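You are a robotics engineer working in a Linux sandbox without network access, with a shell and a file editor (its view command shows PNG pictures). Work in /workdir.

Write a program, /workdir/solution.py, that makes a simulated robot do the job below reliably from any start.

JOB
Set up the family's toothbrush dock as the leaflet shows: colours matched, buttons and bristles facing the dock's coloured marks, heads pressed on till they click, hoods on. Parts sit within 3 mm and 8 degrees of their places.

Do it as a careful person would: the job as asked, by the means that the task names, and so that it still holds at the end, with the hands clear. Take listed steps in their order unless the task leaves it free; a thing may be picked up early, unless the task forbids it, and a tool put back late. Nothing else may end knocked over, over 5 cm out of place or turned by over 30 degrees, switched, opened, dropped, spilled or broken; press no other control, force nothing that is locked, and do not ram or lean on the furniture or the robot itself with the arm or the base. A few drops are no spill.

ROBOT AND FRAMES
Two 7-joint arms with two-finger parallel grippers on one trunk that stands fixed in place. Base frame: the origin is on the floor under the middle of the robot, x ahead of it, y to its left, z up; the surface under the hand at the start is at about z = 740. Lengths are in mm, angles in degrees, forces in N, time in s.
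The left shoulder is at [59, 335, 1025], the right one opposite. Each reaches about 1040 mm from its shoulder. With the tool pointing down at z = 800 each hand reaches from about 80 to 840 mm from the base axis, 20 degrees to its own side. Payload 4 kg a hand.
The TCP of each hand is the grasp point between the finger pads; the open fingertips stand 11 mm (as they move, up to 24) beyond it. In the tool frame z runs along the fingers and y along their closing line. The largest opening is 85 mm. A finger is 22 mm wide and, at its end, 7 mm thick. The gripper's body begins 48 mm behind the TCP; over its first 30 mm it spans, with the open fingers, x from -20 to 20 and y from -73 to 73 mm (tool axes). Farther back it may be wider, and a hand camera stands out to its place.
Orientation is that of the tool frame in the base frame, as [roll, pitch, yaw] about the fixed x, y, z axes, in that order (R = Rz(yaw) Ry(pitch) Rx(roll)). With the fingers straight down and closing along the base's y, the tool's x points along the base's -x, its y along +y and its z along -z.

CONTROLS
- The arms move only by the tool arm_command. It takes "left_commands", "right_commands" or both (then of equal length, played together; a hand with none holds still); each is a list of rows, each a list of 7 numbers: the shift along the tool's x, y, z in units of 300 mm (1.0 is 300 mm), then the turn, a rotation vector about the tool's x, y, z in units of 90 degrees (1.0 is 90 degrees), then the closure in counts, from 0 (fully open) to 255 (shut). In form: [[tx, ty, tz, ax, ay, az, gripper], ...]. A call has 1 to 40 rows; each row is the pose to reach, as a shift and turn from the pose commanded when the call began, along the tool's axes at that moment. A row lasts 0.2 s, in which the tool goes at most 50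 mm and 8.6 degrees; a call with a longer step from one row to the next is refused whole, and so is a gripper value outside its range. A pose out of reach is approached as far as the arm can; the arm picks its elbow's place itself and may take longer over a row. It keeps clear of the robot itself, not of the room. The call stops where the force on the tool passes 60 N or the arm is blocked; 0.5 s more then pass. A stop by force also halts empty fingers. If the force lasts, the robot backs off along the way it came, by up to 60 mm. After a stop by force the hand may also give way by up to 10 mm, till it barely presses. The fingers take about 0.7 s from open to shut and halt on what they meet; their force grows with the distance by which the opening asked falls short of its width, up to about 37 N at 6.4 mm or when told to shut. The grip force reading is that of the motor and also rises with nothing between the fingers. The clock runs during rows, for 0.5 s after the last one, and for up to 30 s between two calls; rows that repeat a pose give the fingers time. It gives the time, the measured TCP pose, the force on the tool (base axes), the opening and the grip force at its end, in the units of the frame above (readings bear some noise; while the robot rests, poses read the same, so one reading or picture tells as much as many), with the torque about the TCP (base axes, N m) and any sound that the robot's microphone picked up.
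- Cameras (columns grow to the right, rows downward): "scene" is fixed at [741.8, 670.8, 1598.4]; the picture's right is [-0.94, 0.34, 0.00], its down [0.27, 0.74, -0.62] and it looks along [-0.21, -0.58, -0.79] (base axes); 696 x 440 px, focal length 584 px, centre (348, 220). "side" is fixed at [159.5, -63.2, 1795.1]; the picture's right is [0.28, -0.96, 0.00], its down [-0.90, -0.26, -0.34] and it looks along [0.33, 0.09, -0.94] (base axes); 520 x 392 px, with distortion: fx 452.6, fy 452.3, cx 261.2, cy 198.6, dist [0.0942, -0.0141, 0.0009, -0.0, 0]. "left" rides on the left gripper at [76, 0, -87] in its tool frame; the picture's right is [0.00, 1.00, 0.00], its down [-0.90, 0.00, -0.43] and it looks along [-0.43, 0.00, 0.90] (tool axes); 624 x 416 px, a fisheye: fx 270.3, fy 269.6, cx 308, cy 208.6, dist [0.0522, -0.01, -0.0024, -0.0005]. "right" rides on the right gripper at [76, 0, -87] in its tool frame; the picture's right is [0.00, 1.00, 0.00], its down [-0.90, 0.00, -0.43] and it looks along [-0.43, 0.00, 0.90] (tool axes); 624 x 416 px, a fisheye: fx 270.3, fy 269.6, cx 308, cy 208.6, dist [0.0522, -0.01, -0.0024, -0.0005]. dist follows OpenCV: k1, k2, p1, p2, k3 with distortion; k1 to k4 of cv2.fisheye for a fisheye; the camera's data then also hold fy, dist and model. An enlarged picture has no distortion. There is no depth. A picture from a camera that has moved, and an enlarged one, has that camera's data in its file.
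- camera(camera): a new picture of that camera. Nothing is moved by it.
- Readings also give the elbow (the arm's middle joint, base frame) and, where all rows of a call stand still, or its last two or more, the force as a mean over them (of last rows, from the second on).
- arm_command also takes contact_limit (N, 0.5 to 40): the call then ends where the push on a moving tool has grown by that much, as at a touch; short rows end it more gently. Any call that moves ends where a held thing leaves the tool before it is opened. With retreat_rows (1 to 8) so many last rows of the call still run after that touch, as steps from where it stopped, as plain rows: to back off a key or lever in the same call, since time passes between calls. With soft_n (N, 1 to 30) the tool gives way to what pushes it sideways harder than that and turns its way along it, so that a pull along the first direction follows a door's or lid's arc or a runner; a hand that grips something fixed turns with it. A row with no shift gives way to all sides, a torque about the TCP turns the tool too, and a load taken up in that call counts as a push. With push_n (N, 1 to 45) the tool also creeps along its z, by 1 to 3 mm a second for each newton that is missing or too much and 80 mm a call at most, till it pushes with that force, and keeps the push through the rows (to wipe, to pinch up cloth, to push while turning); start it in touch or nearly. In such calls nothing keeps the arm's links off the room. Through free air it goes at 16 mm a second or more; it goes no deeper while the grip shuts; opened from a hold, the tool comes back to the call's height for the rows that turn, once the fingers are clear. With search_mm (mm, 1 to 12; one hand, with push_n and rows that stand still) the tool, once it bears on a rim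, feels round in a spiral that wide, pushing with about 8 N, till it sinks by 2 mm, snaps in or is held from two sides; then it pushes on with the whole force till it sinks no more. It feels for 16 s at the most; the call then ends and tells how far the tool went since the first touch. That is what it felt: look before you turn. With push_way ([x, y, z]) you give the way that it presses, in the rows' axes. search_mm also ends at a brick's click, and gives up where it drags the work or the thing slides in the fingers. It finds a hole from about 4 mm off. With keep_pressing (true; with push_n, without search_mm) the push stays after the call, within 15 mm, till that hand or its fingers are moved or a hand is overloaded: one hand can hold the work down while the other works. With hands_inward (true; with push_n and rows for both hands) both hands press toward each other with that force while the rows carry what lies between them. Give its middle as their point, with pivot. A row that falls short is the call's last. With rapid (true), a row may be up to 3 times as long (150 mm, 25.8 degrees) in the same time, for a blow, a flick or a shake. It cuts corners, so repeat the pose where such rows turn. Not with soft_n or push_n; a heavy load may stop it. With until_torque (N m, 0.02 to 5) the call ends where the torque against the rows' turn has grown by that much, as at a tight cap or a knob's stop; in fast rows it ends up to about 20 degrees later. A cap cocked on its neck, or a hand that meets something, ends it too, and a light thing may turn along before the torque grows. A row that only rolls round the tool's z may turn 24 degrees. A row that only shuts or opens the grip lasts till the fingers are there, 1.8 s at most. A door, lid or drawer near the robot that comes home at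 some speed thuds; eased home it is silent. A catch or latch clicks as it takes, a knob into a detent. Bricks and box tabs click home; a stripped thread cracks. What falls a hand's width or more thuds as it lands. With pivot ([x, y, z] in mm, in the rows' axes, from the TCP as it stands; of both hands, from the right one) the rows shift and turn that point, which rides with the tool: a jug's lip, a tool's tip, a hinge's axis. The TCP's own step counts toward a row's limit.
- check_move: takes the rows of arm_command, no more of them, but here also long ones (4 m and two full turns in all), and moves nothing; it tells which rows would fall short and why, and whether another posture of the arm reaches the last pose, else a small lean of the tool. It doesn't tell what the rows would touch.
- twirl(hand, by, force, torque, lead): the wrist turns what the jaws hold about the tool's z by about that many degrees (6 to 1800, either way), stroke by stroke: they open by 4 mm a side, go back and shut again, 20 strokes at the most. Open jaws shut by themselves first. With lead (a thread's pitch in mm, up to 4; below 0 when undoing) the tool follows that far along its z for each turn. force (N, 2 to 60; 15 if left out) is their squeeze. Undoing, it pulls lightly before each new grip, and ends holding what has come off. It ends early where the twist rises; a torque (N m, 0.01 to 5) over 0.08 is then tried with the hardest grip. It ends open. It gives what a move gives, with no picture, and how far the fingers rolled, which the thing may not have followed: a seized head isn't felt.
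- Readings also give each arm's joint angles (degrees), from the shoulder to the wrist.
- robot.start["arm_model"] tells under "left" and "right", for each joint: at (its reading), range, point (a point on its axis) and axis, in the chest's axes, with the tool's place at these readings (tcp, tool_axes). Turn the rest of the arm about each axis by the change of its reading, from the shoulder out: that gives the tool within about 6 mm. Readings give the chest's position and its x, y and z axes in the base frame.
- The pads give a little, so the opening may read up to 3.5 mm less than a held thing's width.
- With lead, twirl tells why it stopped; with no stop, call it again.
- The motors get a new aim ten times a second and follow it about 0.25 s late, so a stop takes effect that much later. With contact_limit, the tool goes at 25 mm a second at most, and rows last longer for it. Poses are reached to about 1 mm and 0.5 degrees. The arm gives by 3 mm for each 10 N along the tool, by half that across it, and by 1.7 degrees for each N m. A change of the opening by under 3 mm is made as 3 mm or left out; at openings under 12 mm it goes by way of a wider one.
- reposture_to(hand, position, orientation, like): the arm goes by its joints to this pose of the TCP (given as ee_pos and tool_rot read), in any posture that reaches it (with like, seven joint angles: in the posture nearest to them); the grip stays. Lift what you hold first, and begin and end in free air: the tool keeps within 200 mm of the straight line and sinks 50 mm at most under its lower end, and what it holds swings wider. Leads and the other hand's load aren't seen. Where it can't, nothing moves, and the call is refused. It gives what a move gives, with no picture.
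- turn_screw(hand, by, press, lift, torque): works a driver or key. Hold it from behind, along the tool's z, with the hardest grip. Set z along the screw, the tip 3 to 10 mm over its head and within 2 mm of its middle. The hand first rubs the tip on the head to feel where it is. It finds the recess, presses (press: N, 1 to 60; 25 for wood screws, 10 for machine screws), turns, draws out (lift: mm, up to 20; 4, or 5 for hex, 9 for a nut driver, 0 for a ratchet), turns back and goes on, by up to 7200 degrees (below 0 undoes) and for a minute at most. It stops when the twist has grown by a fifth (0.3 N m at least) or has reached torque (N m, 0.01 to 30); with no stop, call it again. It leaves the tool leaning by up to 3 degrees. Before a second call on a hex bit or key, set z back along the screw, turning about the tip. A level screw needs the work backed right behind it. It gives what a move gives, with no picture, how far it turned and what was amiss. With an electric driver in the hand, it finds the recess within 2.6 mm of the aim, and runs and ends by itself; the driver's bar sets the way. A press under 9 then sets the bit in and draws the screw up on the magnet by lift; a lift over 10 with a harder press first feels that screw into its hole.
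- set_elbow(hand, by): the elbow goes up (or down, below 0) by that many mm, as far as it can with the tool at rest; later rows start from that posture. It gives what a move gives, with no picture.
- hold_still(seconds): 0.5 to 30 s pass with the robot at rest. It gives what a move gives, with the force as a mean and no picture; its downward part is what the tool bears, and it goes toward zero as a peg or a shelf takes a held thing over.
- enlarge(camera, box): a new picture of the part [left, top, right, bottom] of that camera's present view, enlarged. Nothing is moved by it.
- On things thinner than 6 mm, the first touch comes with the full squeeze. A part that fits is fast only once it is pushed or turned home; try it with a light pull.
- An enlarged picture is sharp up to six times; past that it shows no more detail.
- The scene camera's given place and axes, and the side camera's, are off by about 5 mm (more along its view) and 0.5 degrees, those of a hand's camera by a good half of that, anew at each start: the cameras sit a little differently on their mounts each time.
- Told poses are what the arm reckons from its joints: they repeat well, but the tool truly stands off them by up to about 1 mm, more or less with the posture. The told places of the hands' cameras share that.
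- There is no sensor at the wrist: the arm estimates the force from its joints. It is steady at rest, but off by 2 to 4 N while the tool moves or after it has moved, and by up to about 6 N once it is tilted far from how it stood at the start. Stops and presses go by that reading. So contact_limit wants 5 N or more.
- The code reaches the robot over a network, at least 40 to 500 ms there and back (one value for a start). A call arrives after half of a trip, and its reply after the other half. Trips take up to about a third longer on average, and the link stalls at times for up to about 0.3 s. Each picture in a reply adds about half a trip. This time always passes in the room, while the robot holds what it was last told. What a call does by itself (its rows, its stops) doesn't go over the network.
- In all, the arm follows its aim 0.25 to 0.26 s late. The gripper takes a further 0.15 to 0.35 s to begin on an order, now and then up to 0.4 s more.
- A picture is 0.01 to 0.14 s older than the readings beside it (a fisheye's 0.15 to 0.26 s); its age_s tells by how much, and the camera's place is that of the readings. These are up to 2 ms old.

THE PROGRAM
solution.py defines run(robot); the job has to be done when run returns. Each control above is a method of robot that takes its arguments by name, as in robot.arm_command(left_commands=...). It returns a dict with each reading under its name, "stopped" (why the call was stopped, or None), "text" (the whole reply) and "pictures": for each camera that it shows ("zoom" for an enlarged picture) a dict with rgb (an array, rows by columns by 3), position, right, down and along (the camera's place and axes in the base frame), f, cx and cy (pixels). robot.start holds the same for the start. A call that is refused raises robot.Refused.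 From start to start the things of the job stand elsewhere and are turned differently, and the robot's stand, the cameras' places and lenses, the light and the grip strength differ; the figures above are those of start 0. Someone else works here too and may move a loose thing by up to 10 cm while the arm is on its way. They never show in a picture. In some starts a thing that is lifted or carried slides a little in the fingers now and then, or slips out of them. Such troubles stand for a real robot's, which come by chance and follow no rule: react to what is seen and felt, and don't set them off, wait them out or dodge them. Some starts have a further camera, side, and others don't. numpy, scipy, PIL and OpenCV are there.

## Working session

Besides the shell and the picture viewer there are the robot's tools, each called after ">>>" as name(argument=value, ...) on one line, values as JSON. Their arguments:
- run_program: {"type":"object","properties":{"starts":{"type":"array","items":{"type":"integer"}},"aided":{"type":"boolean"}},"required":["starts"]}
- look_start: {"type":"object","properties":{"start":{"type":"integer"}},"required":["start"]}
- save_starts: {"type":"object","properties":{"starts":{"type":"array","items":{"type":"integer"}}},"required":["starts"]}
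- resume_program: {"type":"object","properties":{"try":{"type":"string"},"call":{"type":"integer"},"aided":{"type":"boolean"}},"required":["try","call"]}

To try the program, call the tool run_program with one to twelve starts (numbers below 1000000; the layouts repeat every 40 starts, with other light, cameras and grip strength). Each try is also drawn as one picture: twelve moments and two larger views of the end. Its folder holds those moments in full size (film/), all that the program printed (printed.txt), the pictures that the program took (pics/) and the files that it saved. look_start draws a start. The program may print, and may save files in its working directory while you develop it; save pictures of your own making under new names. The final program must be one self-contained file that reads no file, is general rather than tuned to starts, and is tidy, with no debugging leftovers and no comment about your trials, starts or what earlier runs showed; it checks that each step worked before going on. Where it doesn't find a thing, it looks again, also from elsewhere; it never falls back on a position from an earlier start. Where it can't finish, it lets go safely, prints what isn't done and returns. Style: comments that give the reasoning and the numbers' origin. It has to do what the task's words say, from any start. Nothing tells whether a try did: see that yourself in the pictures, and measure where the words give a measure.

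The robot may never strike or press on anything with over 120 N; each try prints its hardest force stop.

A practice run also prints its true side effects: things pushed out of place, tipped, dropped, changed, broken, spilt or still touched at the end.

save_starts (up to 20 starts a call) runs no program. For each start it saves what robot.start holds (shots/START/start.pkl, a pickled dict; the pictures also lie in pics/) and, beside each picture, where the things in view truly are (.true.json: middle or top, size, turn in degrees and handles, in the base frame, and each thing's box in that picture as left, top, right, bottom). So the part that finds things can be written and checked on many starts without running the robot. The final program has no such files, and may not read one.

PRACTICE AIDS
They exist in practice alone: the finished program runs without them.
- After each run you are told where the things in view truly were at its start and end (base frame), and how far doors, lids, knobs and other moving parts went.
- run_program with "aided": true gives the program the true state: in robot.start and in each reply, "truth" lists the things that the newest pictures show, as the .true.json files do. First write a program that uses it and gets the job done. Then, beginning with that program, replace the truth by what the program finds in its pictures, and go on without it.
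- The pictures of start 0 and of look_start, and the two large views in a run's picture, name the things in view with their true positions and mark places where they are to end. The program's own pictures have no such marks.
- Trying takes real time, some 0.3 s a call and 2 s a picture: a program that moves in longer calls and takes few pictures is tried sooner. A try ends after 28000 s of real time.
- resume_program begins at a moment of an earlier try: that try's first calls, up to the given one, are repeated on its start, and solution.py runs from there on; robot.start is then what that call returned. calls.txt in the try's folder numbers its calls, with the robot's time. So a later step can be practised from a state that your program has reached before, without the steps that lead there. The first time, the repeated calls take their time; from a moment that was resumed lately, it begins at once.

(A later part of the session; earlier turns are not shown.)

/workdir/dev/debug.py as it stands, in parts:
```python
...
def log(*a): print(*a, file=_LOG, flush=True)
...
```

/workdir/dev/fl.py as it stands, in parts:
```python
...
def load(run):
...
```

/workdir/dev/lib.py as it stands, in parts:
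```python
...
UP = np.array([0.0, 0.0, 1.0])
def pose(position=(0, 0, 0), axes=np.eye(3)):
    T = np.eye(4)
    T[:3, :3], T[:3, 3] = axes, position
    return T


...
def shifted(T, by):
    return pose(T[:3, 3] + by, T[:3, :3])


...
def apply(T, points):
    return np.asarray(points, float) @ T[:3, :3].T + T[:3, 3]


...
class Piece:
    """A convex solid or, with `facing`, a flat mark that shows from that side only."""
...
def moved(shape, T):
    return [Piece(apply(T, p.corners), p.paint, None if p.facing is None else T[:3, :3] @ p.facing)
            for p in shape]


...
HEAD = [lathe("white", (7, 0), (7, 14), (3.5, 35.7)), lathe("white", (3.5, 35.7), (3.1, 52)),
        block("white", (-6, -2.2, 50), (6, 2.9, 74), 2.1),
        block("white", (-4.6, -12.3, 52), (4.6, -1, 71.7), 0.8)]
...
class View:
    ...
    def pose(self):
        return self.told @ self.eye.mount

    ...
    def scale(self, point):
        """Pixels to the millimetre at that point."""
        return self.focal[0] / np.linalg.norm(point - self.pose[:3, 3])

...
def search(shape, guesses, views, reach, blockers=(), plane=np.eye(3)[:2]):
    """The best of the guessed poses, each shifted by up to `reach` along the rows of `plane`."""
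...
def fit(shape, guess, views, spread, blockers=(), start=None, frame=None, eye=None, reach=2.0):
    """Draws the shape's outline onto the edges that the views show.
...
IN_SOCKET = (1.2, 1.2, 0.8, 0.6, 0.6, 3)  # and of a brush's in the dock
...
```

View /workdir/runs/023_start6/film.png

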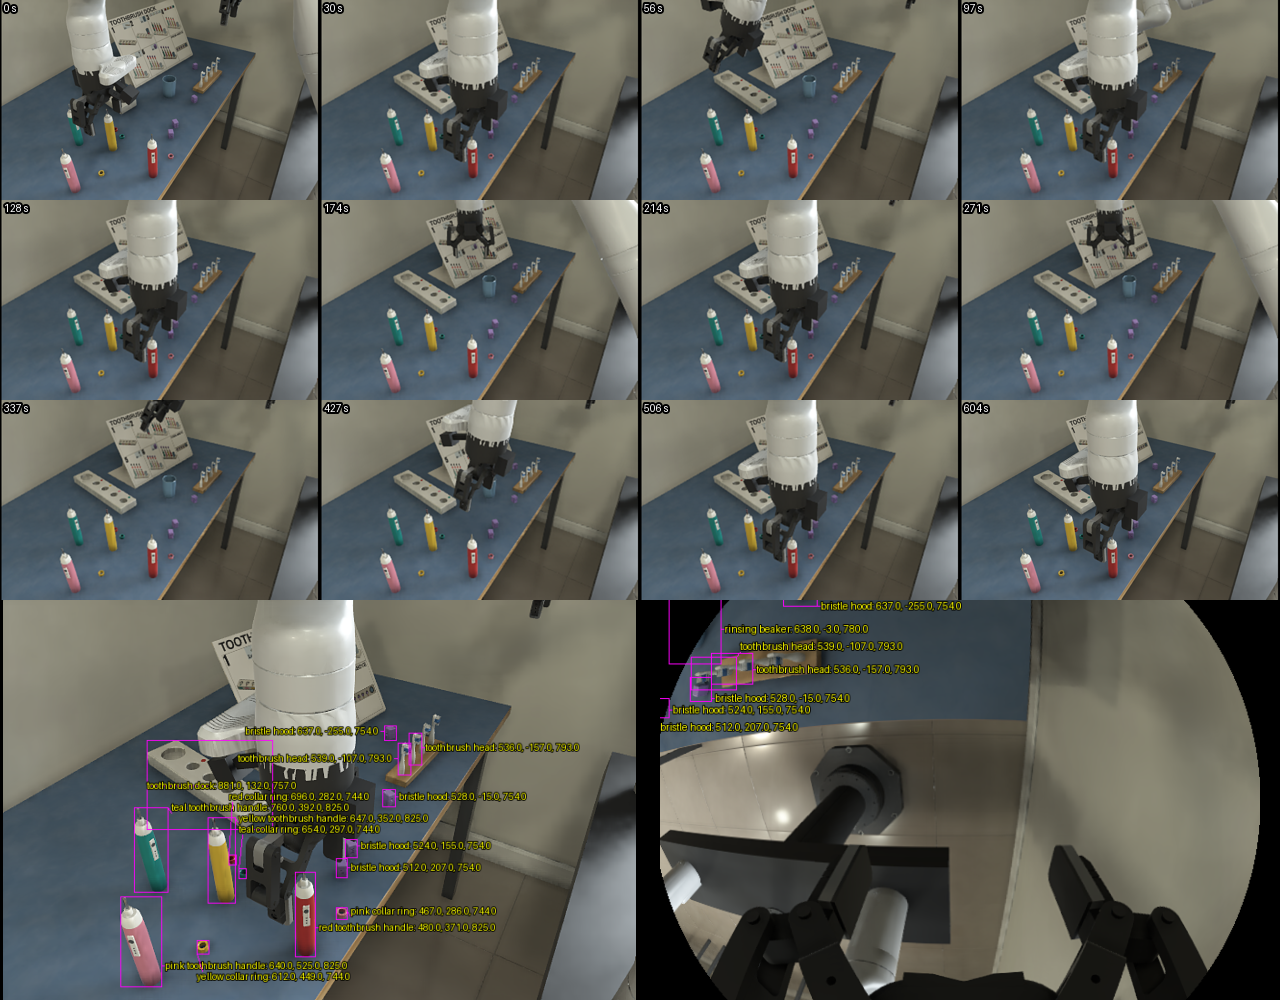

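```bash
cd /workdir && cat mont.py | head -20; grep -n "read_button\|CHECK" runs/023_start11/log.txt | sed -n '1,200p' | tail -32 | cut -c1-150 | head -20; sed -n '/CHECK teal handle/,$p' runs/023_start11/log.txt | head -40 | cut -c1-160
```

```text
import sys
from PIL import Image, ImageDraw
def mont(files,out,cols=2,scale=1.0,label=True):
    ims=[Image.open(f).convert('RGB') for f in files]
    ims=[i.resize((int(i.width*scale),int(i.height*scale)),Image.LANCZOS) for i in ims]
    w=max(i.width for i in ims);h=max(i.height for i in ims)
    rows=(len(ims)+cols-1)//cols
    M=Image.new('RGB',(w*cols,h*rows))
    for k,i in enumerate(ims):
        if label: ImageDraw.Draw(i).text((3,3),'/'.join(files[k].split('/')[-3::2]),fill=(255,255,0))
        M.paste(i,((k%cols)*w,(k//cols)*h))
    M.save(out)
if __name__=='__main__':
    mont(sys.argv[4:],sys.argv[1],int(sys.argv[2]),float(sys.argv[3]))
50:CHECK beaker 118.0 call 77
59:    fit13 read_button (786.9 364.6 741.0 y-78.0 l0.0)>(786.7 364.6 741.4 y-80.6 l0.0) s=0.94 e=212
106:CHECK yellow handle -15.0 call 123
115:    fit26 read_button (745.4 -7.9 750.8 y95.0 l0.0)>(745.5 -7.9 750.7 y99.6 l0.1) s=0.72 e=75
126:CHECK yellow handle -15.0 call 141
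135:    fit30 read_button (744.6 -8.5 750.6 y92.0 l0.0)>(744.8 -8.4 750.7 y95.6 l0.0) s=0.72 e=75
140:    fit32 read_button (473.9 442.1 740.6 y-147.0 l0.0)>(473.8 442.1 740.9 y-144.2 l0.0) s=0.85 e=184
144:    fit34 read_button (473.7 443.0 741.4 y-147.2 l0.0)>(473.7 443.0 741.4 y-148.1 l0.0) s=0.91 e=220
168:CHECK pink handle -75.0 call 177
175:    fit43 read_button (749.8 -67.8 750.3 y95.0 l0.0)>(750.0 -67.7 750.5 y97.2 l0.1) s=0.72 e=74
179:    fit45 read_button (561.9 377.4 740.8 y-66.0 l0.0)>(561.7 377.4 741.1 y-67.1 l0.0) s=0.95 e=219
203:CHECK red handle 45.0 call 207
210:    fit54 read_button (739.5 51.3 750.1 y98.0 l0.0)>(739.5 51.4 750.1 y100.0 l0.1) s=0.65 e=59
220:CHECK red handle 45.0 call 222
227:    fit58 read_button (738.8 51.4 750.0 y95.0 l0.0)>(739.0 51.4 750.0 y96.2 l0.1) s=0.64 e=56
231:    fit60 read_button (672.2 488.6 740.7 y-96.0 l0.0)>(672.1 488.6 740.9 y-94.5 l0.0) s=0.96 e=220
289:CHECK teal handle -135.0 call 277
309:CHECK teal handle -135.0 call 301
329:CHECK teal handle -135.0 call 325
349:CHECK teal handle -135.0 call 349
CHECK teal handle -135.0 call 277
      #279 r look_from (592.2 -78.0 1005.9 az0 t30) e[ 1.1 -0.8  0.2] w84.8 F[-1.6 -1.8  3.1] J[ 73  34  64  93 -30  43  -4]
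    fit72 see_on_seat (754.4 -129.0 750.0 y95.0 l0.0)>(753.9 -128.7 751.1 y96.1 l0.1) s=0.88 e=121
    fit73 see_on_seat (754.4 -128.6 751.0 y95.0 l0.0)>(753.9 -128.7 751.4 y96.0 l0.2) s=0.88 e=121
   off 1.1 (-0.1 0.6 1.1 y-0.0 l0.0)
      #282 r look_from (814.9 -222.5 1006.7 az45 t30) e[-0.9 -0.3 -0. ] w84.8 F[-3.1 -0.4  1.8] J[  8  53  28  41 -47  73  58]
    fit74 measure (754.7 -128.7 751.1 y95.0 l0.0)>(754.5 -129.1 751.2 y95.0 l0.0) s=0.81 e=84
      #285 r look_from (655.5 -28.8 1016.7 az45 t15) e[0.4 0.3 0.2] w84.8 F[ 1.  -0.9  2.2] J[ 40  44  36  54 -33  76  35]
    fit75 measure (753.7 -128.3 751.2 y95.0 l0.0)>(753.7 -128.4 751.1 y95.9 l0.1) s=0.92 e=133
      #288 r look_from (633.0 -249.7 1007.4 az45 t30) e[1.2 0.5 0.6] w84.8 F[0.1 0.3 4. ] J[ 17  27  32  90 -46  57  78]
    fit76 measure (753.7 -129.2 751.1 y95.0 l0.0)>(753.7 -129.1 751.2 y95.7 l0.0) s=0.89 e=121
      #291 r look_from (808.8 -229.8 1007.3 az45 t30) e[ 0.3 -0.6  0.4] w84.8 F[-1.5  1.3  1.1] J[ 10  52  31  43 -49  73  60]
    fit77 measure (754.5 -129.1 751.2 y95.0 l0.0)>(754.5 -129.0 751.1 y91.3 l0.0) s=0.78 e=78
      #294 r look_from (680.5 11.6 1007.6 az0 t30) e[-0.5 -0.4  0.8] w84.8 F[-1.6 -1.2  2. ] J[ 62  49  60  65 -35  57 -12]
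    fit78 measure (754.5 -129.0 751.1 y95.0 l0.0)>(753.9 -128.3 751.3 y94.7 l0.1) s=0.89 e=127
      #297 r look_from (586.2 -166.6 1005.9 az-0 t30) e[-0.5  0.4 -1. ] w84.8 F[-1.2  0.   2.2] J[ 68  27  64 102 -29  38   6]
    fit79 measure (753.9 -129.1 751.3 y95.0 l0.0)>(753.7 -128.7 751.2 y95.4 l0.1) s=0.89 e=123
      #300 r look_from (760.9 -287.4 1007.1 az30 t30) e[0.6 0.2 0.3] w84.8 F[-1.6 -0.8  1.1] J[ 13  41  33  67 -47  60  58]
    fit80 measure (754.5 -128.7 751.2 y95.0 l0.0)>(754.3 -129.0 751.0 y96.1 l0.0) s=0.72 e=84
!! SETBACK the button of the teal handle wasn't seen call 301
CHECK teal handle -135.0 call 301
      #303 r look_from (593.8 -89.1 1007.1 az30 t30) e[-0.2 -0.3  0.4] w84.8 F[-0.9 -0.3  1.7] J[ 51  24  41  97 -37  39  37]
    fit81 see_on_seat (754.4 -129.0 750.0 y95.0 l0.0)>(753.7 -128.8 751.0 y96.5 l0.1) s=0.88 e=124
    fit82 see_on_seat (754.4 -128.6 750.4 y95.0 l0.0)>(753.7 -128.8 751.0 y96.5 l0.1) s=0.89 e=125
   off 1.0 (-0.2 0.8 1.0 y-0.0 l0.0)
      #306 r look_from (815.6 -223.1 1006.2 az45 t30) e[-0.1 -0.7 -0.4] w84.8 F[-2.7  0.9  2.9] J[  9  53  29  41 -48  73  58]
    fit83 measure (754.5 -128.8 751.0 y95.0 l0.0)>(754.7 -129.1 751.0 y95.4 l0.0) s=0.78 e=79
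      #309 r look_from (655.8 -28.1 1017.0 az45 t15) e[0.5 1.  0.7] w84.8 F[0.9 0.4 2.6] J[ 40  44  38  54 -34  76  36]
    fit84 measure (753.9 -128.3 751.0 y95.0 l0.0)>(753.8 -128.4 751.1 y95.4 l0.1) s=0.92 e=133
      #312 r look_from (631.9 -250.8 1007.5 az45 t30) e[-0.  -0.6  0.7] w84.8 F[-0.9  1.1  2. ] J[ 17  27  31  90 -46  57  77]
    fit85 measure (754.6 -129.2 751.1 y95.0 l0.0)>(753.9 -129.4 751.3 y95.2 l0.0) s=0.83 e=108
      #315 r look_from (808.5 -229.1 1007.4 az45 t30) e[-0.2  0.4  0.4] w84.8 F[-1.6 -0.8  1.7] J[  9  52  30  44 -49  73  61]
    fit86 measure (754.7 -129.4 751.3 y95.0 l0.0)>(754.5 -129.3 751.3 y94.3 l0.0) s=0.80 e=85
      #318 r look_from (681.6 11.5 1007.7 az0 t30) e[ 0.6 -0.3  0.7] w84.8 F[ 1.  -0.2  3. ] J[ 62  49  59  64 -34  57 -13]
    fit87 measure (753.7 -128.5 751.3 y95.0 l0.0)>(753.7 -128.3 751.5 y95.4 l0.1) s=0.89 e=127
      #321 r look_from (586.0 -166.9 1007.0 az0 t30) e[-0.4  0.2 -0.1] w84.8 F[-1.1 -0.2  1. ] J[ 68  27  65 102 -30  38   7]
    fit88 measure (753.7 -129.1 751.5 y95.0 l0.0)>(753.3 -128.8 751.3 y94.8 l0.1) s=0.87 e=118
      #324 r look_from (759.2 -288.1 1006.8 az30 t30) e[-0.8 -0.4 -0.2] w84.8 F[-0.2 -0.3  3.6] J[ 14  41  35  67 -48  60  58]
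    fit89 measure (754.1 -129.6 751.3 y95.0 l0.0)>(754.6 -129.4 751.2 y94.7 l0.0) s=0.78 e=100
!! SETBACK the button of the teal handle wasn't seen call 325
```

```bash
cd /workdir && python3 mont.py /tmp/m.png 4 0.8 runs/023_start11/f026_0.jpg runs/023_start11/f030_0.jpg runs/023_start11/f054_0.jpg runs/023_start11/f074_0.jpg runs/023_start6/f003_0.jpg runs/023_start6/f003_1.jpg runs/023_start6/f002_0.jpg runs/023_start11/f077_0.jpg; sed -n '/CHECK yellow handle -15.0 call 123/,/FILL/p' runs/023_start11/log.txt | cut -c1-150; sed -n '/call 240/,/CHECK teal/p' runs/023_start11/log.txt | cut -c1-190 | head -24
```

```text
CHECK yellow handle -15.0 call 123
      #125 r look_from (583.8 30.8 1006.0 az30 t30) e[ 0.3 -0.2 -0.1] w84.8 F[-0.7  1.4  1. ] J[45 28 14 86 -7 37  0]
    fit23 see_on_seat (744.1 -9.3 750.4 y95.0 l0.0)>(743.1 -9.1 751.4 y96.7 l0.1) s=0.86 e=118
    fit24 see_on_seat (743.7 -9.3 751.4 y95.0 l0.0)>(743.0 -9.1 751.6 y96.6 l0.1) s=0.86 e=118
   off 1.0 (0.2 0.5 1.0 y-0.0 l0.0)
      #127 r park (398.4 -479.3 1028.2 az-0 t0) e[-1.6  0.7 -1.8] w84.8 F[-0.4 -1.2  0.7] J[  0  10  29 100  -5  71  30]
      elbow right J[  0  10  29 100  -5  71  30]
      #130 l look_from (787.8 93.4 1006.4 az-30 t30) e[ 0.8  1.4 -0.6] w85.2 F[ 0.9 -2.7  0. ] J[ 16  46   2  51 -11  54  19]
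    fit25 measure (745.5 -7.5 751.4 y95.0 l0.0)>(745.4 -7.9 750.8 y96.0 l0.0) s=0.76 e=60
    fit26 read_button (745.4 -7.9 750.8 y95.0 l0.0)>(745.5 -7.9 750.7 y99.6 l0.1) s=0.72 e=75
  TURN yellow handle -15.0 by -4.6 call 131
      #133 l park (399.8 479.6 1028.6 az-0 t0) e[-0.2 -0.4 -1.4] w85.2 F[ 0.2 -0.4 -0.2] J[-11  10  15  99  -3  71  28]
      #135 r turn_in_place (736.4 -9.8 952.9 az10 t30) e[-0.3 -0.5 -2.5] w42.8 F[-1.9 -0.3  3.9] J[ 40  47  25  62 -13  45 -11]
      #136 r reach_for (736.7 -8.8 941.0 az10 t30) e[-0.   0.5  0.6] w42.8 F[-1.4  0.2  1.8] J[ 41  48  24  64 -13  42 -11]
      #137 r reach_for (736.5 -9.5 883.1 az10 t30) e[-0.2 -0.2 -0.1] w42.8 F[-0.7 -1.1  2.6] J[ 41  51  25  68 -16  35 -10]
      #138 r grip (736.6 -9.5 883.4 az10 t30) e w25.6 F[-0.7 -0.9  2.9] J[ 41  51  25  68 -16  35 -10]
      #139 r turn_in_place (736.4 -8.8 883.5 az5 t30) e[-0.1 -0.1  0.3] w25.6 F[-0.8 -2.1  2.6] J[ 44  52  28  67 -16  37 -16]
        truth yellow handle [743  -8 834] y91 t0
      #140 r grip (736.4 -8.9 883.5 az5 t30) e w34.8 F[-0.6 -2.   2.5] J[ 44  52  28  67 -16  37 -16]
      #141 r let_go (736.2 -8.9 943.6 az5 t30) e[-0.3 -0.1 -0.2] w34.8 F[-1.1 -0.7  1.8] J[ 44  49  29  62 -14  45 -16]
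CHECK yellow handle -15.0 call 141
      #143 r look_from (582.6 44.3 1006.1 az-0 t30) e[ 0.3  0.8 -0.3] w85.2 F[ 0.1 -1.7  2.8] J[ 68  37  41  78  -6  49 -36]
    fit27 see_on_seat (743.3 -9.3 750.4 y95.0 l0.0)>(742.7 -9.2 751.1 y93.8 l0.1) s=0.80 e=100
    fit28 see_on_seat (743.7 -9.3 750.8 y95.0 l0.0)>(742.7 -9.2 751.2 y95.3 l0.1) s=0.80 e=101
   off 0.7 (0.2 1.0 0.7 y-0.0 l0.0)
      #145 r park (401.3 -480.1 1029.9 az0 t-0) e[ 1.3 -0.1 -0.1] w85.2 F[-2.3  1.1  1.1] J[ 8 11 39 99 -7 72 33]
      elbow right J[ 8 11 39 99 -7 72 33]
      #148 l look_from (787.4 93.3 1004.4 az-30 t30) e[ 0.9  1.2 -2.4] w85.2 F[ 0.1 -1.7 -0.1] J[ 16  46   2  51 -11  54  19]
    fit29 measure (745.1 -8.4 751.1 y95.0 l0.0)>(744.6 -8.5 750.6 y94.1 l0.0) s=0.70 e=51
    fit30 read_button (744.6 -8.5 750.6 y92.0 l0.0)>(744.8 -8.4 750.7 y95.6 l0.0) s=0.72 e=75
FILL handle -75.0 call 149 real 270
  SETDOWN (500.0 -96.0 740.0 y180.0 l0.0) call 240
        truth teal handle [671 488 839] y-95 t1
!! SLID teal handle by [  6.   13.3 -15.6] tool [-18.6  -3.    9.9] t5 call 242
      #243 l set_down (501.7 -90.4 902.5 az-120 t20) e[-1.2  0.5  0.2] w24.4 F[-0.4  1.3 -0.3] J[ 10  58 -58  66  29  69  63]
        truth teal handle [508 -84 838] y180 t5
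    fit63 measure_load (498.1 -95.5 770.1 y-179.9 l0.1)>(497.8 -96.8 770.2 y-179.9 l0.7) s=0.12 e=-44
    fit64 measure_load (498.1 -95.5 770.1 y-179.9 l0.1)>(491.5 -111.1 756.3 y179.8 l13.2) s=0.30 e=-23
      #245 l set_down (503.4 -92.3 889.3 az-120 t20) e[ 0.4 -1.1  7. ] w24.4 F[-1.4  0.9  9. ] J[ 10  60 -58  66  30  68  63]
      #246 l set_down (503.4 -93.0 889.2 az-120 t19) e[ 0.4 -1.8  6.9] w24.4 F[-2.   0.7 18.7] J[ 10  59 -57  66  30  67  63]
!! SETBACK the left hand didn't get where it was sent call 246
  SETDOWN (500.2 -96.1 740.0 y-165.3 l0.2) call 246
      #247 l set_down (501.0 -87.6 888.9 az-105 t19) e[ -0.6   2.9 -13.5] w24.4 F[-0.8  0.7  1.5] J[ 10  55 -53  73  28  60  48]
      #248 l set_down (501.5 -90.6 902.0 az-105 t19) e[-0.1 -0.1 -0.4] w24.4 F[ 0.   0.  -1.2] J[ 10  54 -54  72  28  60  48]
        truth teal handle [505 -81 838] y-166 t4
    fit65 measure_load (499.9 -95.6 769.5 y-165.3 l0.3)>(499.7 -98.0 769.5 y-165.3 l0.9) s=0.15 e=-40
    fit66 measure_load (499.9 -95.6 769.5 y-165.3 l0.3)>(510.2 -79.0 754.4 y-165.7 l3.9) s=0.93 e=82
      #250 l set_down (499.3 -102.2 898.6 az-105 t22) e[ 0.  -0.2  0.6] w24.4 F[-1.   1.6 -1.4] J[ 10  56 -55  70  26  61  49]
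      #251 l set_down (499.5 -102.5 888.7 az-105 t22) e[ 0.2 -0.5  2.7] w24.4 F[-0.1  1.3  4.1] J[ 10  57 -54  71  26  60  49]
      #252 l set_down (499.6 -102.5 888.7 az-105 t22) e[0.1 0.  0. ] w24.4 F[-0.3  0.8  1.4] J[ 10  57 -54  71  26  60  49]
        truth teal handle [500 -96 825] y-165 t0
      #253 l grip (499.6 -102.5 888.7 az-105 t22) e w35.2 F[-0.7  1.   1.3] J[ 10  57 -54  71  26  60  49]
      #254 l let_go (499.1 -102.5 919.1 az-105 t22) e[-0.5  0.   0.4] w35.2 F[-0.8  1.8 -0.2] J[ 10  55 -56  68  26  64  48]
FILL handle -135.0 call 254 real 445
   check failed right: : row 7, 8,  row 7: the arm would meet the other arm; short by 4.0 mm and 1.0 degrees; another posture of the arm reaches the last pose)
```

View /tmp/m.png

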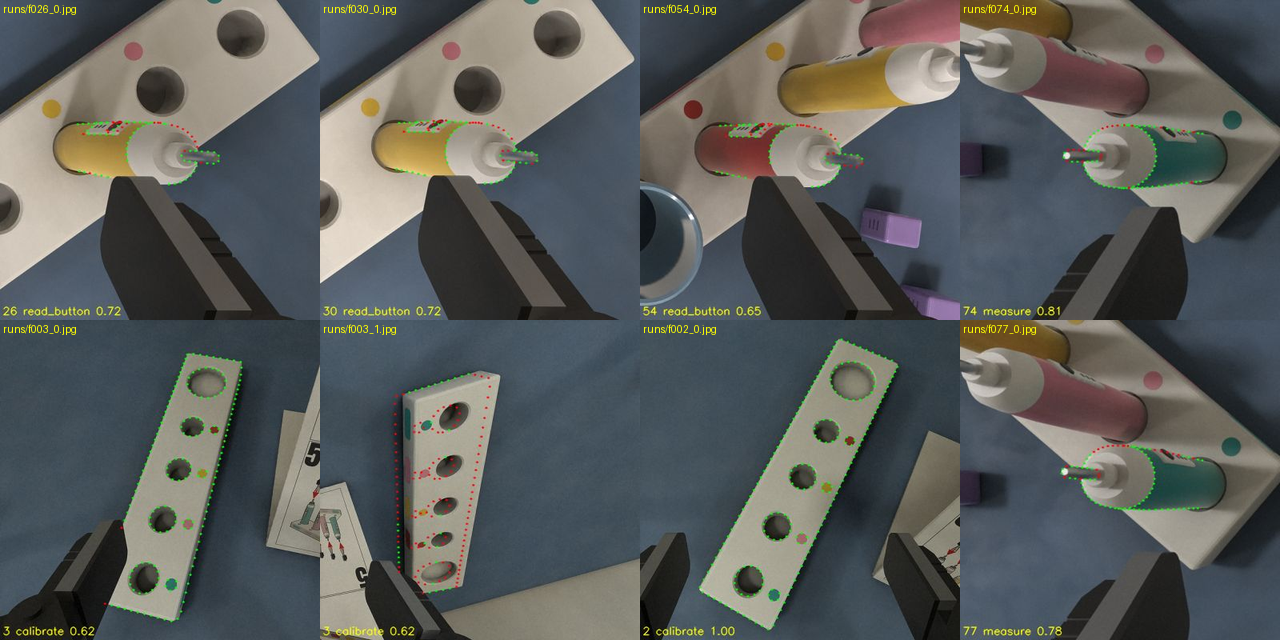

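```bash
cd /workdir && L=runs/023_start9/log.txt; grep -n -B14 "DRAG teal" $L | cut -c1-210; grep -B8 "isn't where it was" $L | cut -c1-150 | grep -v truth; grep -B9 "didn't sit right" $L | cut -c1-150
```

```text
177-    fit51 measure (717.4 202.8 741.6 y-49.8 l0.0)>(717.3 202.2 742.0 y-46.9 l0.1) s=0.96 e=170
178-    fit52 read_button (717.3 202.2 742.0 y-46.8 l0.0)>(717.2 202.2 742.2 y-47.2 l0.1) s=0.98 e=218
179-   check failed left: : row 16, 17 row 16: the arm would meet the other arm; short by 32.0 mm and 6.0 degrees; another posture of the arm reaches the last pose)
180-   check failed left: : row 16, 17 row 16: the arm would meet the other arm; short by 8.0 mm and 2.0 degrees; another posture of the arm reaches the last pose)
181-   check failed left: : row 17, 18 row 17: the arm would meet the other arm; short by 49.0 mm and 11.0 degrees; no clear posture reaches the last pose from here; it 
182-   check failed left: : row 20, 21 row 20: the arm would meet the other arm; short by 48.0 mm and 11.0 degrees; no clear posture reaches the last pose from here; it 
183-   check failed left: : row 18, 19 row 18: the arm would meet the other arm; short by 35.0 mm and 7.0 degrees; no clear posture reaches the last pose from here; it d
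184-   check failed left: : row 9, 10, row 9: the arm would meet the other arm; short by 25.0 mm and 0.0 degrees; no clear posture reaches the last pose from here; it do
185-   check failed left: : row 12, 13 row 12: the arm would meet the other arm; short by 26.0 mm and 0.0 degrees; another posture of the arm reaches the last pose)
186-   check failed left: : row 17, 18 row 17: the arm would meet the other arm; short by 52.0 mm and 2.0 degrees; another posture of the arm reaches the last pose)
187-   check failed left: : row 21, 22 row 21: the arm would meet the other arm; short by 15.0 mm and 9.0 degrees; no clear posture reaches the last pose from here; it d
188-   check failed left: : row 12, 13 row 12: the arm would meet the other arm; short by 24.0 mm and 0.0 degrees; another posture of the arm reaches the last pose)
189-   check failed left: : row 23 (ro row 23: the arm would meet the other arm; short by 6.0 mm and 0.0 degrees; no clear posture reaches the last pose from here; it do
190-   check failed left: : row 17, 18 row 17: the arm would meet the other arm; short by 37.0 mm and 8.0 degrees; no clear posture reaches the last pose from here; it d
191:  DRAG teal handle lost=False n930 [717.1 202.1 815.7] [ 27.1  27.1 168.8] call 198
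      #593 r take (544.6 -117.1 789.4 az-9 t20) e[ 0.7  0.2 -0. ] w17.5 F[ 2.4 -1.6  0.9] J[ 31  40   1 107  36  21 -73]
  PUT call 593
      #595 r carry_to_dock (645.6 -51.9 1019.1 az0 t20) e[-0.4  0.5 -0. ] w17.5 F[1.8 0.3 1. ] J[ 21  37 -17  65  23  64 -41]
      #597 r measure_stack (646.3 -92.6 1019.1 az1 t20) e[ 0.1 -0.1 -0.1] w17.5 F[2.  1.2 0.9] J[ 17  34 -18  69  22  62 -37]
    fit157 measure_stack (680.2 -68.9 750.3 y90.5 l0.0)>(679.2 -69.7 749.4 y89.4 l0.3) s=0.37 e=-8
!! SETBACK the brush for the hood isn't where it was call 598
--
      #635 r take (436.4 41.0 789.6 az-15 t20) e[-0.3 -0.1  0.1] w17.5 F[ 2.  -0.3 -0.5] J[ 61  44   9  99  24  33 -89]
  PUT call 635
      #637 r carry_to_dock (647.2 -113.1 1017.8 az0 t20) e[ 0.8 -0.5 -0.3] w17.5 F[ 3.1  0.3 -0.6] J[ 22  32  -3  72  12  58 -29]
      #639 r measure_stack (646.5 -152.5 1017.5 az1 t20) e[-0.1  0.1 -0.6] w17.5 F[ 2.1 -0.5  1.6] J[ 16  30  -6  76  12  56 -26]
    fit174 measure_stack (679.8 -136.2 748.8 y89.1 l0.0)>(680.1 -134.3 747.0 y90.7 l0.5) s=0.40 e=-0
!! SETBACK the brush for the hood isn't where it was call 640
   off 1.4 (0.4 0.3 2.2 y0.2 l0.0)
CHECK yellow handle -15.0 call 774
      #776 r look_from (497.5 -36.0 1015.7 az30 t15) e[-0.3 -0.4 -0.5] w84.7 F[ 1.1  0.2 -0.5] J[36 21  2 88  1 56 -4]
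    fit235 see_on_seat (678.6 -72.8 749.0 y90.3 l0.0)>(676.6 -71.8 751.6 y91.6 l0.3) s=0.97 e=128
    fit236 see_on_seat (677.8 -72.4 751.2 y90.3 l0.0)>(676.5 -71.7 752.2 y91.6 l0.2) s=0.96 e=125
   off 2.6 (0.6 1.3 2.6 y-1.4 l0.0)
      #779 r look_from (764.2 -140.2 1007.2 az60 t30) e[-0.  -0.7 -0.1] w84.7 F[ 1.5 -0.3 -0.1] J[  0  49 -13  47 -14  66  56]
    fit237 measure (679.0 -73.4 751.6 y88.9 l0.0)>(678.4 -73.0 751.1 y89.7 l0.0) s=0.96 e=79
    fit238 read_button (678.4 -73.0 751.1 y91.9 l0.0)>(678.4 -72.9 750.9 y89.1 l0.1) s=0.85 e=93
!! SETBACK the yellow handle didn't sit right call 780
```

```bash
cd /workdir && cat > dev/stats.py <<'EOF'
import sys,re,glob,collections,numpy as np
D=collections.defaultdict(list); S=collections.defaultdict(list)
for r in sys.argv[1:]:
  for f in glob.glob(f'/workdir/runs/{r}*/log.txt'):
    kind=None
    for l in open(f):
        m=re.match(r'(CHECK|FILL) (.*?) -?\d',l)
        if m: kind=m.group(2).split()[-1]
        m=re.match(r'   off (\S+) \((\S+) (\S+) (\S+) y(\S+)',l)
        if m and m.group(1)!='None': D[kind].append([float(x) for x in m.groups()])
        m=re.match(r'    fit\d+ (\S+) .* s=(\S+)',l)
        if m: S[m.group(1),kind].append(float(m.group(2)))
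np.set_printoptions(precision=1,suppress=True,linewidth=200)
for k,v in D.items():
    v=np.array(v); v[:,4]=(v[:,4]+90)%180-90; print(k,len(v),'proud,x,y,z,yaw mean',v.mean(0),'sd',v.std(0),'min',v.min(0),'max',v.max(0))
np.set_printoptions(precision=2)
for k,v in sorted(S.items(),key=str):
    print(k,len(v),np.percentile(v,[0,5,25,50]))
EOF
python3 dev/stats.py 023; python3 mont.py /tmp/m.png 4 0.8 runs/023_start9/f157_0.jpg runs/023_start9/f157_1.jpg runs/023_start9/f174_0.jpg runs/023_start9/f174_1.jpg
```

```text
beaker 9 proud,x,y,z,yaw mean [-0.1 -0.1 -0.  -0.1  8.3] sd [ 0.5  1.1  1.2  0.5 53.9] min [ -0.7  -2.   -2.1  -0.7 -75. ] max [ 1.2  1.8  1.5  1.2 75. ]
handle 46 proud,x,y,z,yaw mean [ 1.1  0.3 -0.   1.1 -0.2] sd [0.6 0.9 1.  0.6 0.9] min [ 0.1 -1.4 -3.   0.1 -2.4] max [2.6 3.5 1.5 2.6 2.7]
ring 18 proud,x,y,z,yaw mean [ 0.9  0.4  0.4  1.1 -5.8] sd [ 0.6  0.9  0.8  0.8 41.6] min [ -0.   -1.1  -1.   -0.3 -90. ] max [ 2.1  2.   2.   2.6 60. ]
head 18 proud,x,y,z,yaw mean [ 0.5  0.   0.5  1.3 -0.4] sd [0.6 0.5 0.9 0.7 1. ] min [-0.6 -0.8 -1.2  0.2 -2. ] max [1.6 0.8 2.2 2.6 1. ]
hood 32 proud,x,y,z,yaw mean [0.5 0.5 0.1 1.  0.1] sd [0.6 1.  0.7 0.8 0.8] min [-0.7 -0.7 -1.3 -0.8 -2. ] max [1.6 2.8 2.  2.2 1.3]
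('calibrate', None) 44 [0.33 0.33 0.55 0.58]
('comes_off', 'head') 2 [0.46 0.48 0.56 0.67]
('comes_off', 'ring') 2 [0.33 0.36 0.48 0.64]
('find_holder', 'hood') 2 [0.65 0.65 0.65 0.65]
('identify', 'handle') 12 [0.08 0.08 0.11 0.33]
('identify', 'hood') 8 [0.25 0.25 0.29 0.44]
('measure', 'beaker') 10 [0.76 0.76 0.81 0.86]
('measure', 'handle') 177 [0.67 0.75 0.86 0.89]
('measure', 'head') 52 [0.78 0.83 0.85 0.91]
('measure', 'hood') 86 [0.21 0.24 0.43 0.91]
('measure', 'ring') 32 [0.83 0.85 0.97 0.98]
('measure_load', 'beaker') 10 [0.64 0.64 0.7  0.74]
('measure_load', 'handle') 54 [0.12 0.54 0.78 0.82]
('measure_load', 'head') 36 [0.57 0.58 0.78 0.82]
('measure_load', 'hood') 40 [0.72 0.83 0.87 0.93]
('measure_load', 'ring') 34 [0.75 0.8  0.92 0.95]
('measure_socket', 'beaker') 5 [0.98 0.98 0.99 0.99]
('measure_socket', 'handle') 20 [0.84 0.91 0.97 0.98]
('measure_stack', 'head') 16 [0.55 0.56 0.71 0.76]
('measure_stack', 'hood') 18 [0.37 0.4  0.57 0.71]
('measure_stack', 'ring') 17 [0.66 0.72 0.76 0.82]
('read_button', 'handle') 75 [0.64 0.72 0.84 0.88]
('see_on_seat', 'beaker') 18 [0.7  0.7  0.75 0.79]
('see_on_seat', 'handle') 92 [0.73 0.81 0.87 0.88]
('see_on_seat', 'head') 54 [0.63 0.76 0.87 0.91]
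('see_on_seat', 'hood') 99 [0.28 0.64 0.8  0.95]
('see_on_seat', 'ring') 54 [0.74 0.76 0.84 0.91]
```

View /tmp/m.png

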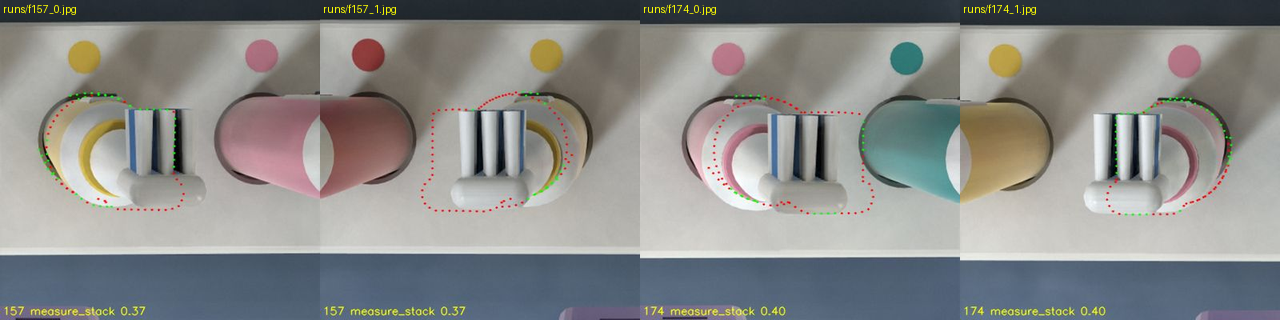

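```bash
cd /workdir && cat dev/fl.py dev/dbg.py dev/ed.py; cat > /tmp/t1.py <<'EOF'
import sys; sys.path.insert(0,'/workdir/dev')
from fl import *
from dbg import *
L=load('023_start9')
f=L(157); v=f['views'][0]
im=cv2.resize(v.rgb[170:450,200:440],None,fx=3,fy=3,interpolation=cv2.INTER_CUBIC)
f=L(174); v2=f['views'][1]
im2=cv2.resize(v2.rgb[170:450,200:440],None,fx=3,fy=3,interpolation=cv2.INTER_CUBIC)
cv2.imwrite('/tmp/m.png',np.hstack([im,im2])[...,::-1]); print(v.scale(apply(f['pose'],(0,0,221))), v2.scale(apply(f['pose'],(0,0,221))))
EOF
python3 /tmp/t1.py
```

```text
"""load the fits of a run"""
from dbg import *
import os
def load(run):
    run=glob.glob(f'/workdir/runs/{run}*')[0] if not os.path.isdir(run) else run
    pics={}
    for j in glob.glob(run+'/pics/*.json'):
        if 'true' in j: continue
        p=json.load(open(j)); pics[tuple(np.round(list(p['position'])+[p['f'],p['cx'],p['cy']],2))]=j.replace('.json','.png')
    mk=lambda s:[Piece(*p) for p in s]
    out=[None]; f=open(run+'/fits.pkl','rb')
    while True:
        try: out.append(pickle.load(f))
        except EOFError: break
    def get(i):
        d=dict(out[i]); d['shape']=mk(d['shape']); d['blockers']=[(mk(s),T) for s,T in d['blockers']]; vs=[]
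        for v in d['views']:
            e=Eye(); e.mount=v['mount']; e.table_tint=v['tint']
            vs.append(View(loadpic(pics[tuple(np.round(v['n'],2))]),e,[(mk(s),T) for s,T in v['blockers']]))
        d['views']=vs; return d
    get.raw=out
    return get
import sys; sys.path.insert(0,'/workdir/dev')
from lib import *
import json,pickle,time,glob
np.set_printoptions(precision=2,suppress=True,linewidth=200)
def loadpic(f):
    p=json.load(open(f.replace('.png','.json'))); p['rgb']=cv2.imread(f)[...,::-1].copy(); return p
def draw(view,items,blockers=(),crop=False,size=None,label=None):
    im=view.rgb.copy(); allp=[]
    k=1
    lines=[Outline(s,T,view,blockers,count=200) for s,T in items]
    pts=np.vstack([l.pixels for l in lines]); off=np.zeros(2)
    if crop and len(pts):
        c=(pts.min(0)+pts.max(0))/2; h=np.ptp(pts,axis=0).max()*0.6+8; off=c-h; k=(size or 400)/(2*h)
        im=cv2.warpAffine(im,np.float32([[k,0,-off[0]*k],[0,k,-off[1]*k]]),(size or 400,size or 400),flags=cv2.INTER_CUBIC)
    elif size:
        k=size/max(im.shape[:2]); im=cv2.warpAffine(cv2.GaussianBlur(im,(0,0),0.6),np.float32([[k,0,0],[0,k,0]]),(size,size))
    for l in lines:
        if not len(l.points): continue
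        w=max(0.5*l.scale,2.5); m,q=l.edges(view,w)
        for p,mm,qq in zip(l.pixels,m,q):
            cv2.circle(im,tuple(np.int32(np.round((p-off)*k*16))),12,(0,255,0) if qq>0.4 and abs(mm)<0.6*w else (255,0,0),-1,cv2.LINE_AA,4)
    if label: cv2.putText(im,label,(3,13),0,0.42,(255,255,0),1,cv2.LINE_AA)
    return im
def sheet(ims,cols,out='/tmp/m.png'):
    h=max(i.shape[0] for i in ims); w=max(i.shape[1] for i in ims); n=-(-len(ims)//cols)
    S=np.zeros((n*h,cols*w,3),np.uint8)
    for k,i in enumerate(ims): S[k//cols*h:k//cols*h+i.shape[0],k%cols*w:k%cols*w+i.shape[1]]=i
    cv2.imwrite(out,S[...,::-1])
def show(T): return '(%.2f %.2f %.2f yaw %.1f lean %.1f)'%(*T[:3,3],yaw_of(T),lean_of(T))
S='/workdir/dev/src/10_shapes.py';V='/workdir/dev/src/20_vision.py';U='/workdir/dev/src/30_survey.py';A='/workdir/dev/src/40_arm.py';P='/workdir/dev/src/50_plan.py';J='/workdir/dev/src/60_job.py';D='/workdir/dev/debug.py';H='/workdir/dev/src/00_head.py'
def sub(f,a,b):
    s=open(f).read(); assert s.count(a)==1,(f,a,s.count(a)); open(f,'w').write(s.replace(a,b))
def span(f,a,b,new):
    """replace from the start of a up to (not including) b"""
    s=open(f).read(); assert s.count(a)==1,(f,a,s.count(a)); i=s.index(a); j=s.index(b,i+len(a)) if b else len(s); open(f,'w').write(s[:i]+new+s[j:])
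10.960974988118394 12.582334239569718
```

View /tmp/m.png

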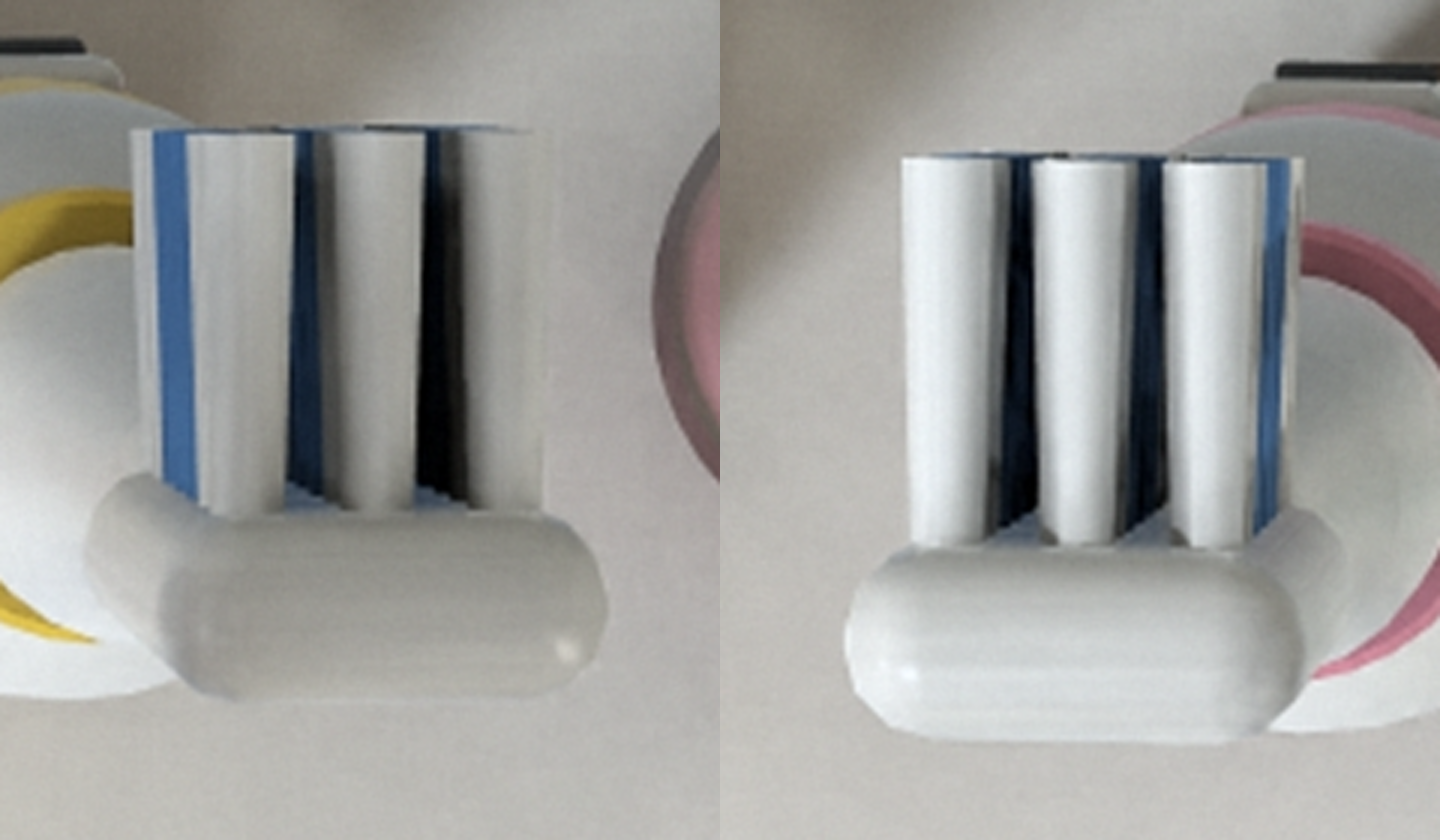

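```bash
cd /workdir && cat > /tmp/t2.py <<'EOF'
import sys; sys.path.insert(0,'/workdir/dev')
from fl import *
GAPS=[Piece([(x+d,y,71.8) for d in (-0.45,0.45) for y in (-12,-2.6)],"dark",UP) for x in (-1.72,1.72)]
def kabsch(a,b):
    R=Rotation.align_vectors(b-b.mean(0),a-a.mean(0))[0].as_matrix(); return pose(b.mean(0)-R@a.mean(0),R)
rng=np.random.default_rng(0)
for run in '023_start9','023_start10','023_start8','023_start7':
    L=load(run)
    for i,d in enumerate(L.raw):
        if not d or d['who']!='measure_stack' or len(d['shape'])<9: continue
        f=L(i); T=kabsch(HEAD[-1].corners,f['shape'][-1].corners); out=[]
        starts=[shifted(f['pose'],(*rng.uniform(-3,3,2),0)) for _ in range(2)]
        for shape in f['shape'],f['shape']+moved(GAPS,T):
            for g in starts:
                r=fit(shape,search(shape,[g],f['views'],7,f['blockers']),f['views'],IN_SOCKET,f['blockers'])
                out.append('%s %.2f'%((apply(r.pose@T,(0,0,70))-apply(f['pose']@T,(0,0,70))).round(1),r.support))
        print(run[-2:],i,'%.2f'%f['support'],' | '.join(out))
EOF
python3 /tmp/t2.py
```

```text
t9 148 0.80 [0.1 0.3 0. ] 0.77 | [0.1 0.3 0. ] 0.75 | [-0.1  0.1 -0.6] 0.79 | [-0.1  0.1 -0.6] 0.80
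t9 157 0.37 [-0.  -0.1 -1. ] 0.38 | [-0.  -0.1 -1. ] 0.38 | [-2.5 -3.4 -3.3] 0.48 | [-2.5 -3.4 -3.3] 0.48
t9 174 0.40 [-0.   0.1 -1.1] 0.37 | [-0.1  0.1 -1.2] 0.37 | [-0.3  3.7 -1.9] 0.69 | [-0.3  3.7 -2. ] 0.69
t9 191 0.87 [-0.   0.  -0.1] 0.75 | [-0.   0.  -0.1] 0.75 | [-0.1  0.1 -0.5] 0.78 | [-0.1  0.1 -0.5] 0.77
t9 204 0.71 [-0.1  0.1 -0.3] 0.70 | [-0.1  0.1 -0.3] 0.70 | [-0.1  0.2 -0.6] 0.73 | [-0.1  0.2 -0.6] 0.73
t9 213 0.84 [-0.  0.  0.] 0.85 | [-0.  0.  0.] 0.85 | [-0. -0.  0.] 0.85 | [-0. -0.  0.] 0.85
10 134 0.56 [-0.3 -0.2 -0.4] 0.61 | [-0.3 -0.2 -0.4] 0.61 | [-0.4 -0.2 -0.3] 0.61 | [-0.4 -0.2 -0.3] 0.60
10 143 0.45 [ 0.3 -0.3  2.1] 0.47 | [ 0.3 -0.3  2.1] 0.47 | [-0.5 -0.3 -0.4] 0.53 | [ 0.2 -0.3  1.8] 0.55
10 152 0.71 [-0.1 -0.1 -0.2] 0.68 | [-0.1 -0.1 -0.3] 0.68 | [-0.  -0.  -0.2] 0.73 | [-0.  -0.  -0.2] 0.73
10 163 0.72 [ 0.   0.  -0.2] 0.69 | [ 0.   0.  -0.2] 0.70 | [-0.1 -0.1 -0.2] 0.70 | [-0.1 -0.1 -0.2] 0.70
t8 172 0.60 [-0.  -0.1 -0.3] 0.62 | [-0.  -0.1 -0.4] 0.62 | [-0.1 -0.5 -0.9] 0.65 | [-0.1 -0.5 -0.9] 0.65
t8 181 0.65 [ 0.3 -0.2 -1.9] 0.54 | [ 0.3 -0.2 -1.8] 0.56 | [ 0.1 -0.3 -0.4] 0.66 | [ 0.1 -0.3 -0.4] 0.66
t8 205 0.71 [-0.1  0.   0.2] 0.70 | [-0.1  0.   0.2] 0.70 | [ 0. -0. -0.] 0.69 | [ 0. -0. -0.] 0.68
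t8 218 0.54 [-0.1 -0.2  0.1] 0.61 | [-0.1 -0.2  0.1] 0.60 | [-0.1 -0.2 -0.2] 0.58 | [-0.1 -0.2 -0.2] 0.58
t7 141 0.74 [ 0.1 -0.  -0.3] 0.74 | [ 0.1 -0.  -0.3] 0.74 | [ 0.2 -0.1 -0.8] 0.72 | [ 0.2 -0.1 -0.8] 0.72
t7 159 0.86 [-0. -0.  0.] 0.85 | [-0. -0.  0.] 0.85 | [ 0.1 -0.1 -0.3] 0.81 | [ 0.1 -0.1 -0.3] 0.81
t7 168 0.83 [ 0. -0. -0.] 0.83 | [-0. -0. -0.] 0.83 | [-0.  -0.2 -0.1] 0.80 | [-0.  -0.1 -0.2] 0.79
t7 179 0.79 [ 0. -0. -0.] 0.80 | [ 0. -0. -0.] 0.80 | [ 0.2 -0.1 -0.5] 0.77 | [ 0.2 -0.1 -0.5] 0.77
```

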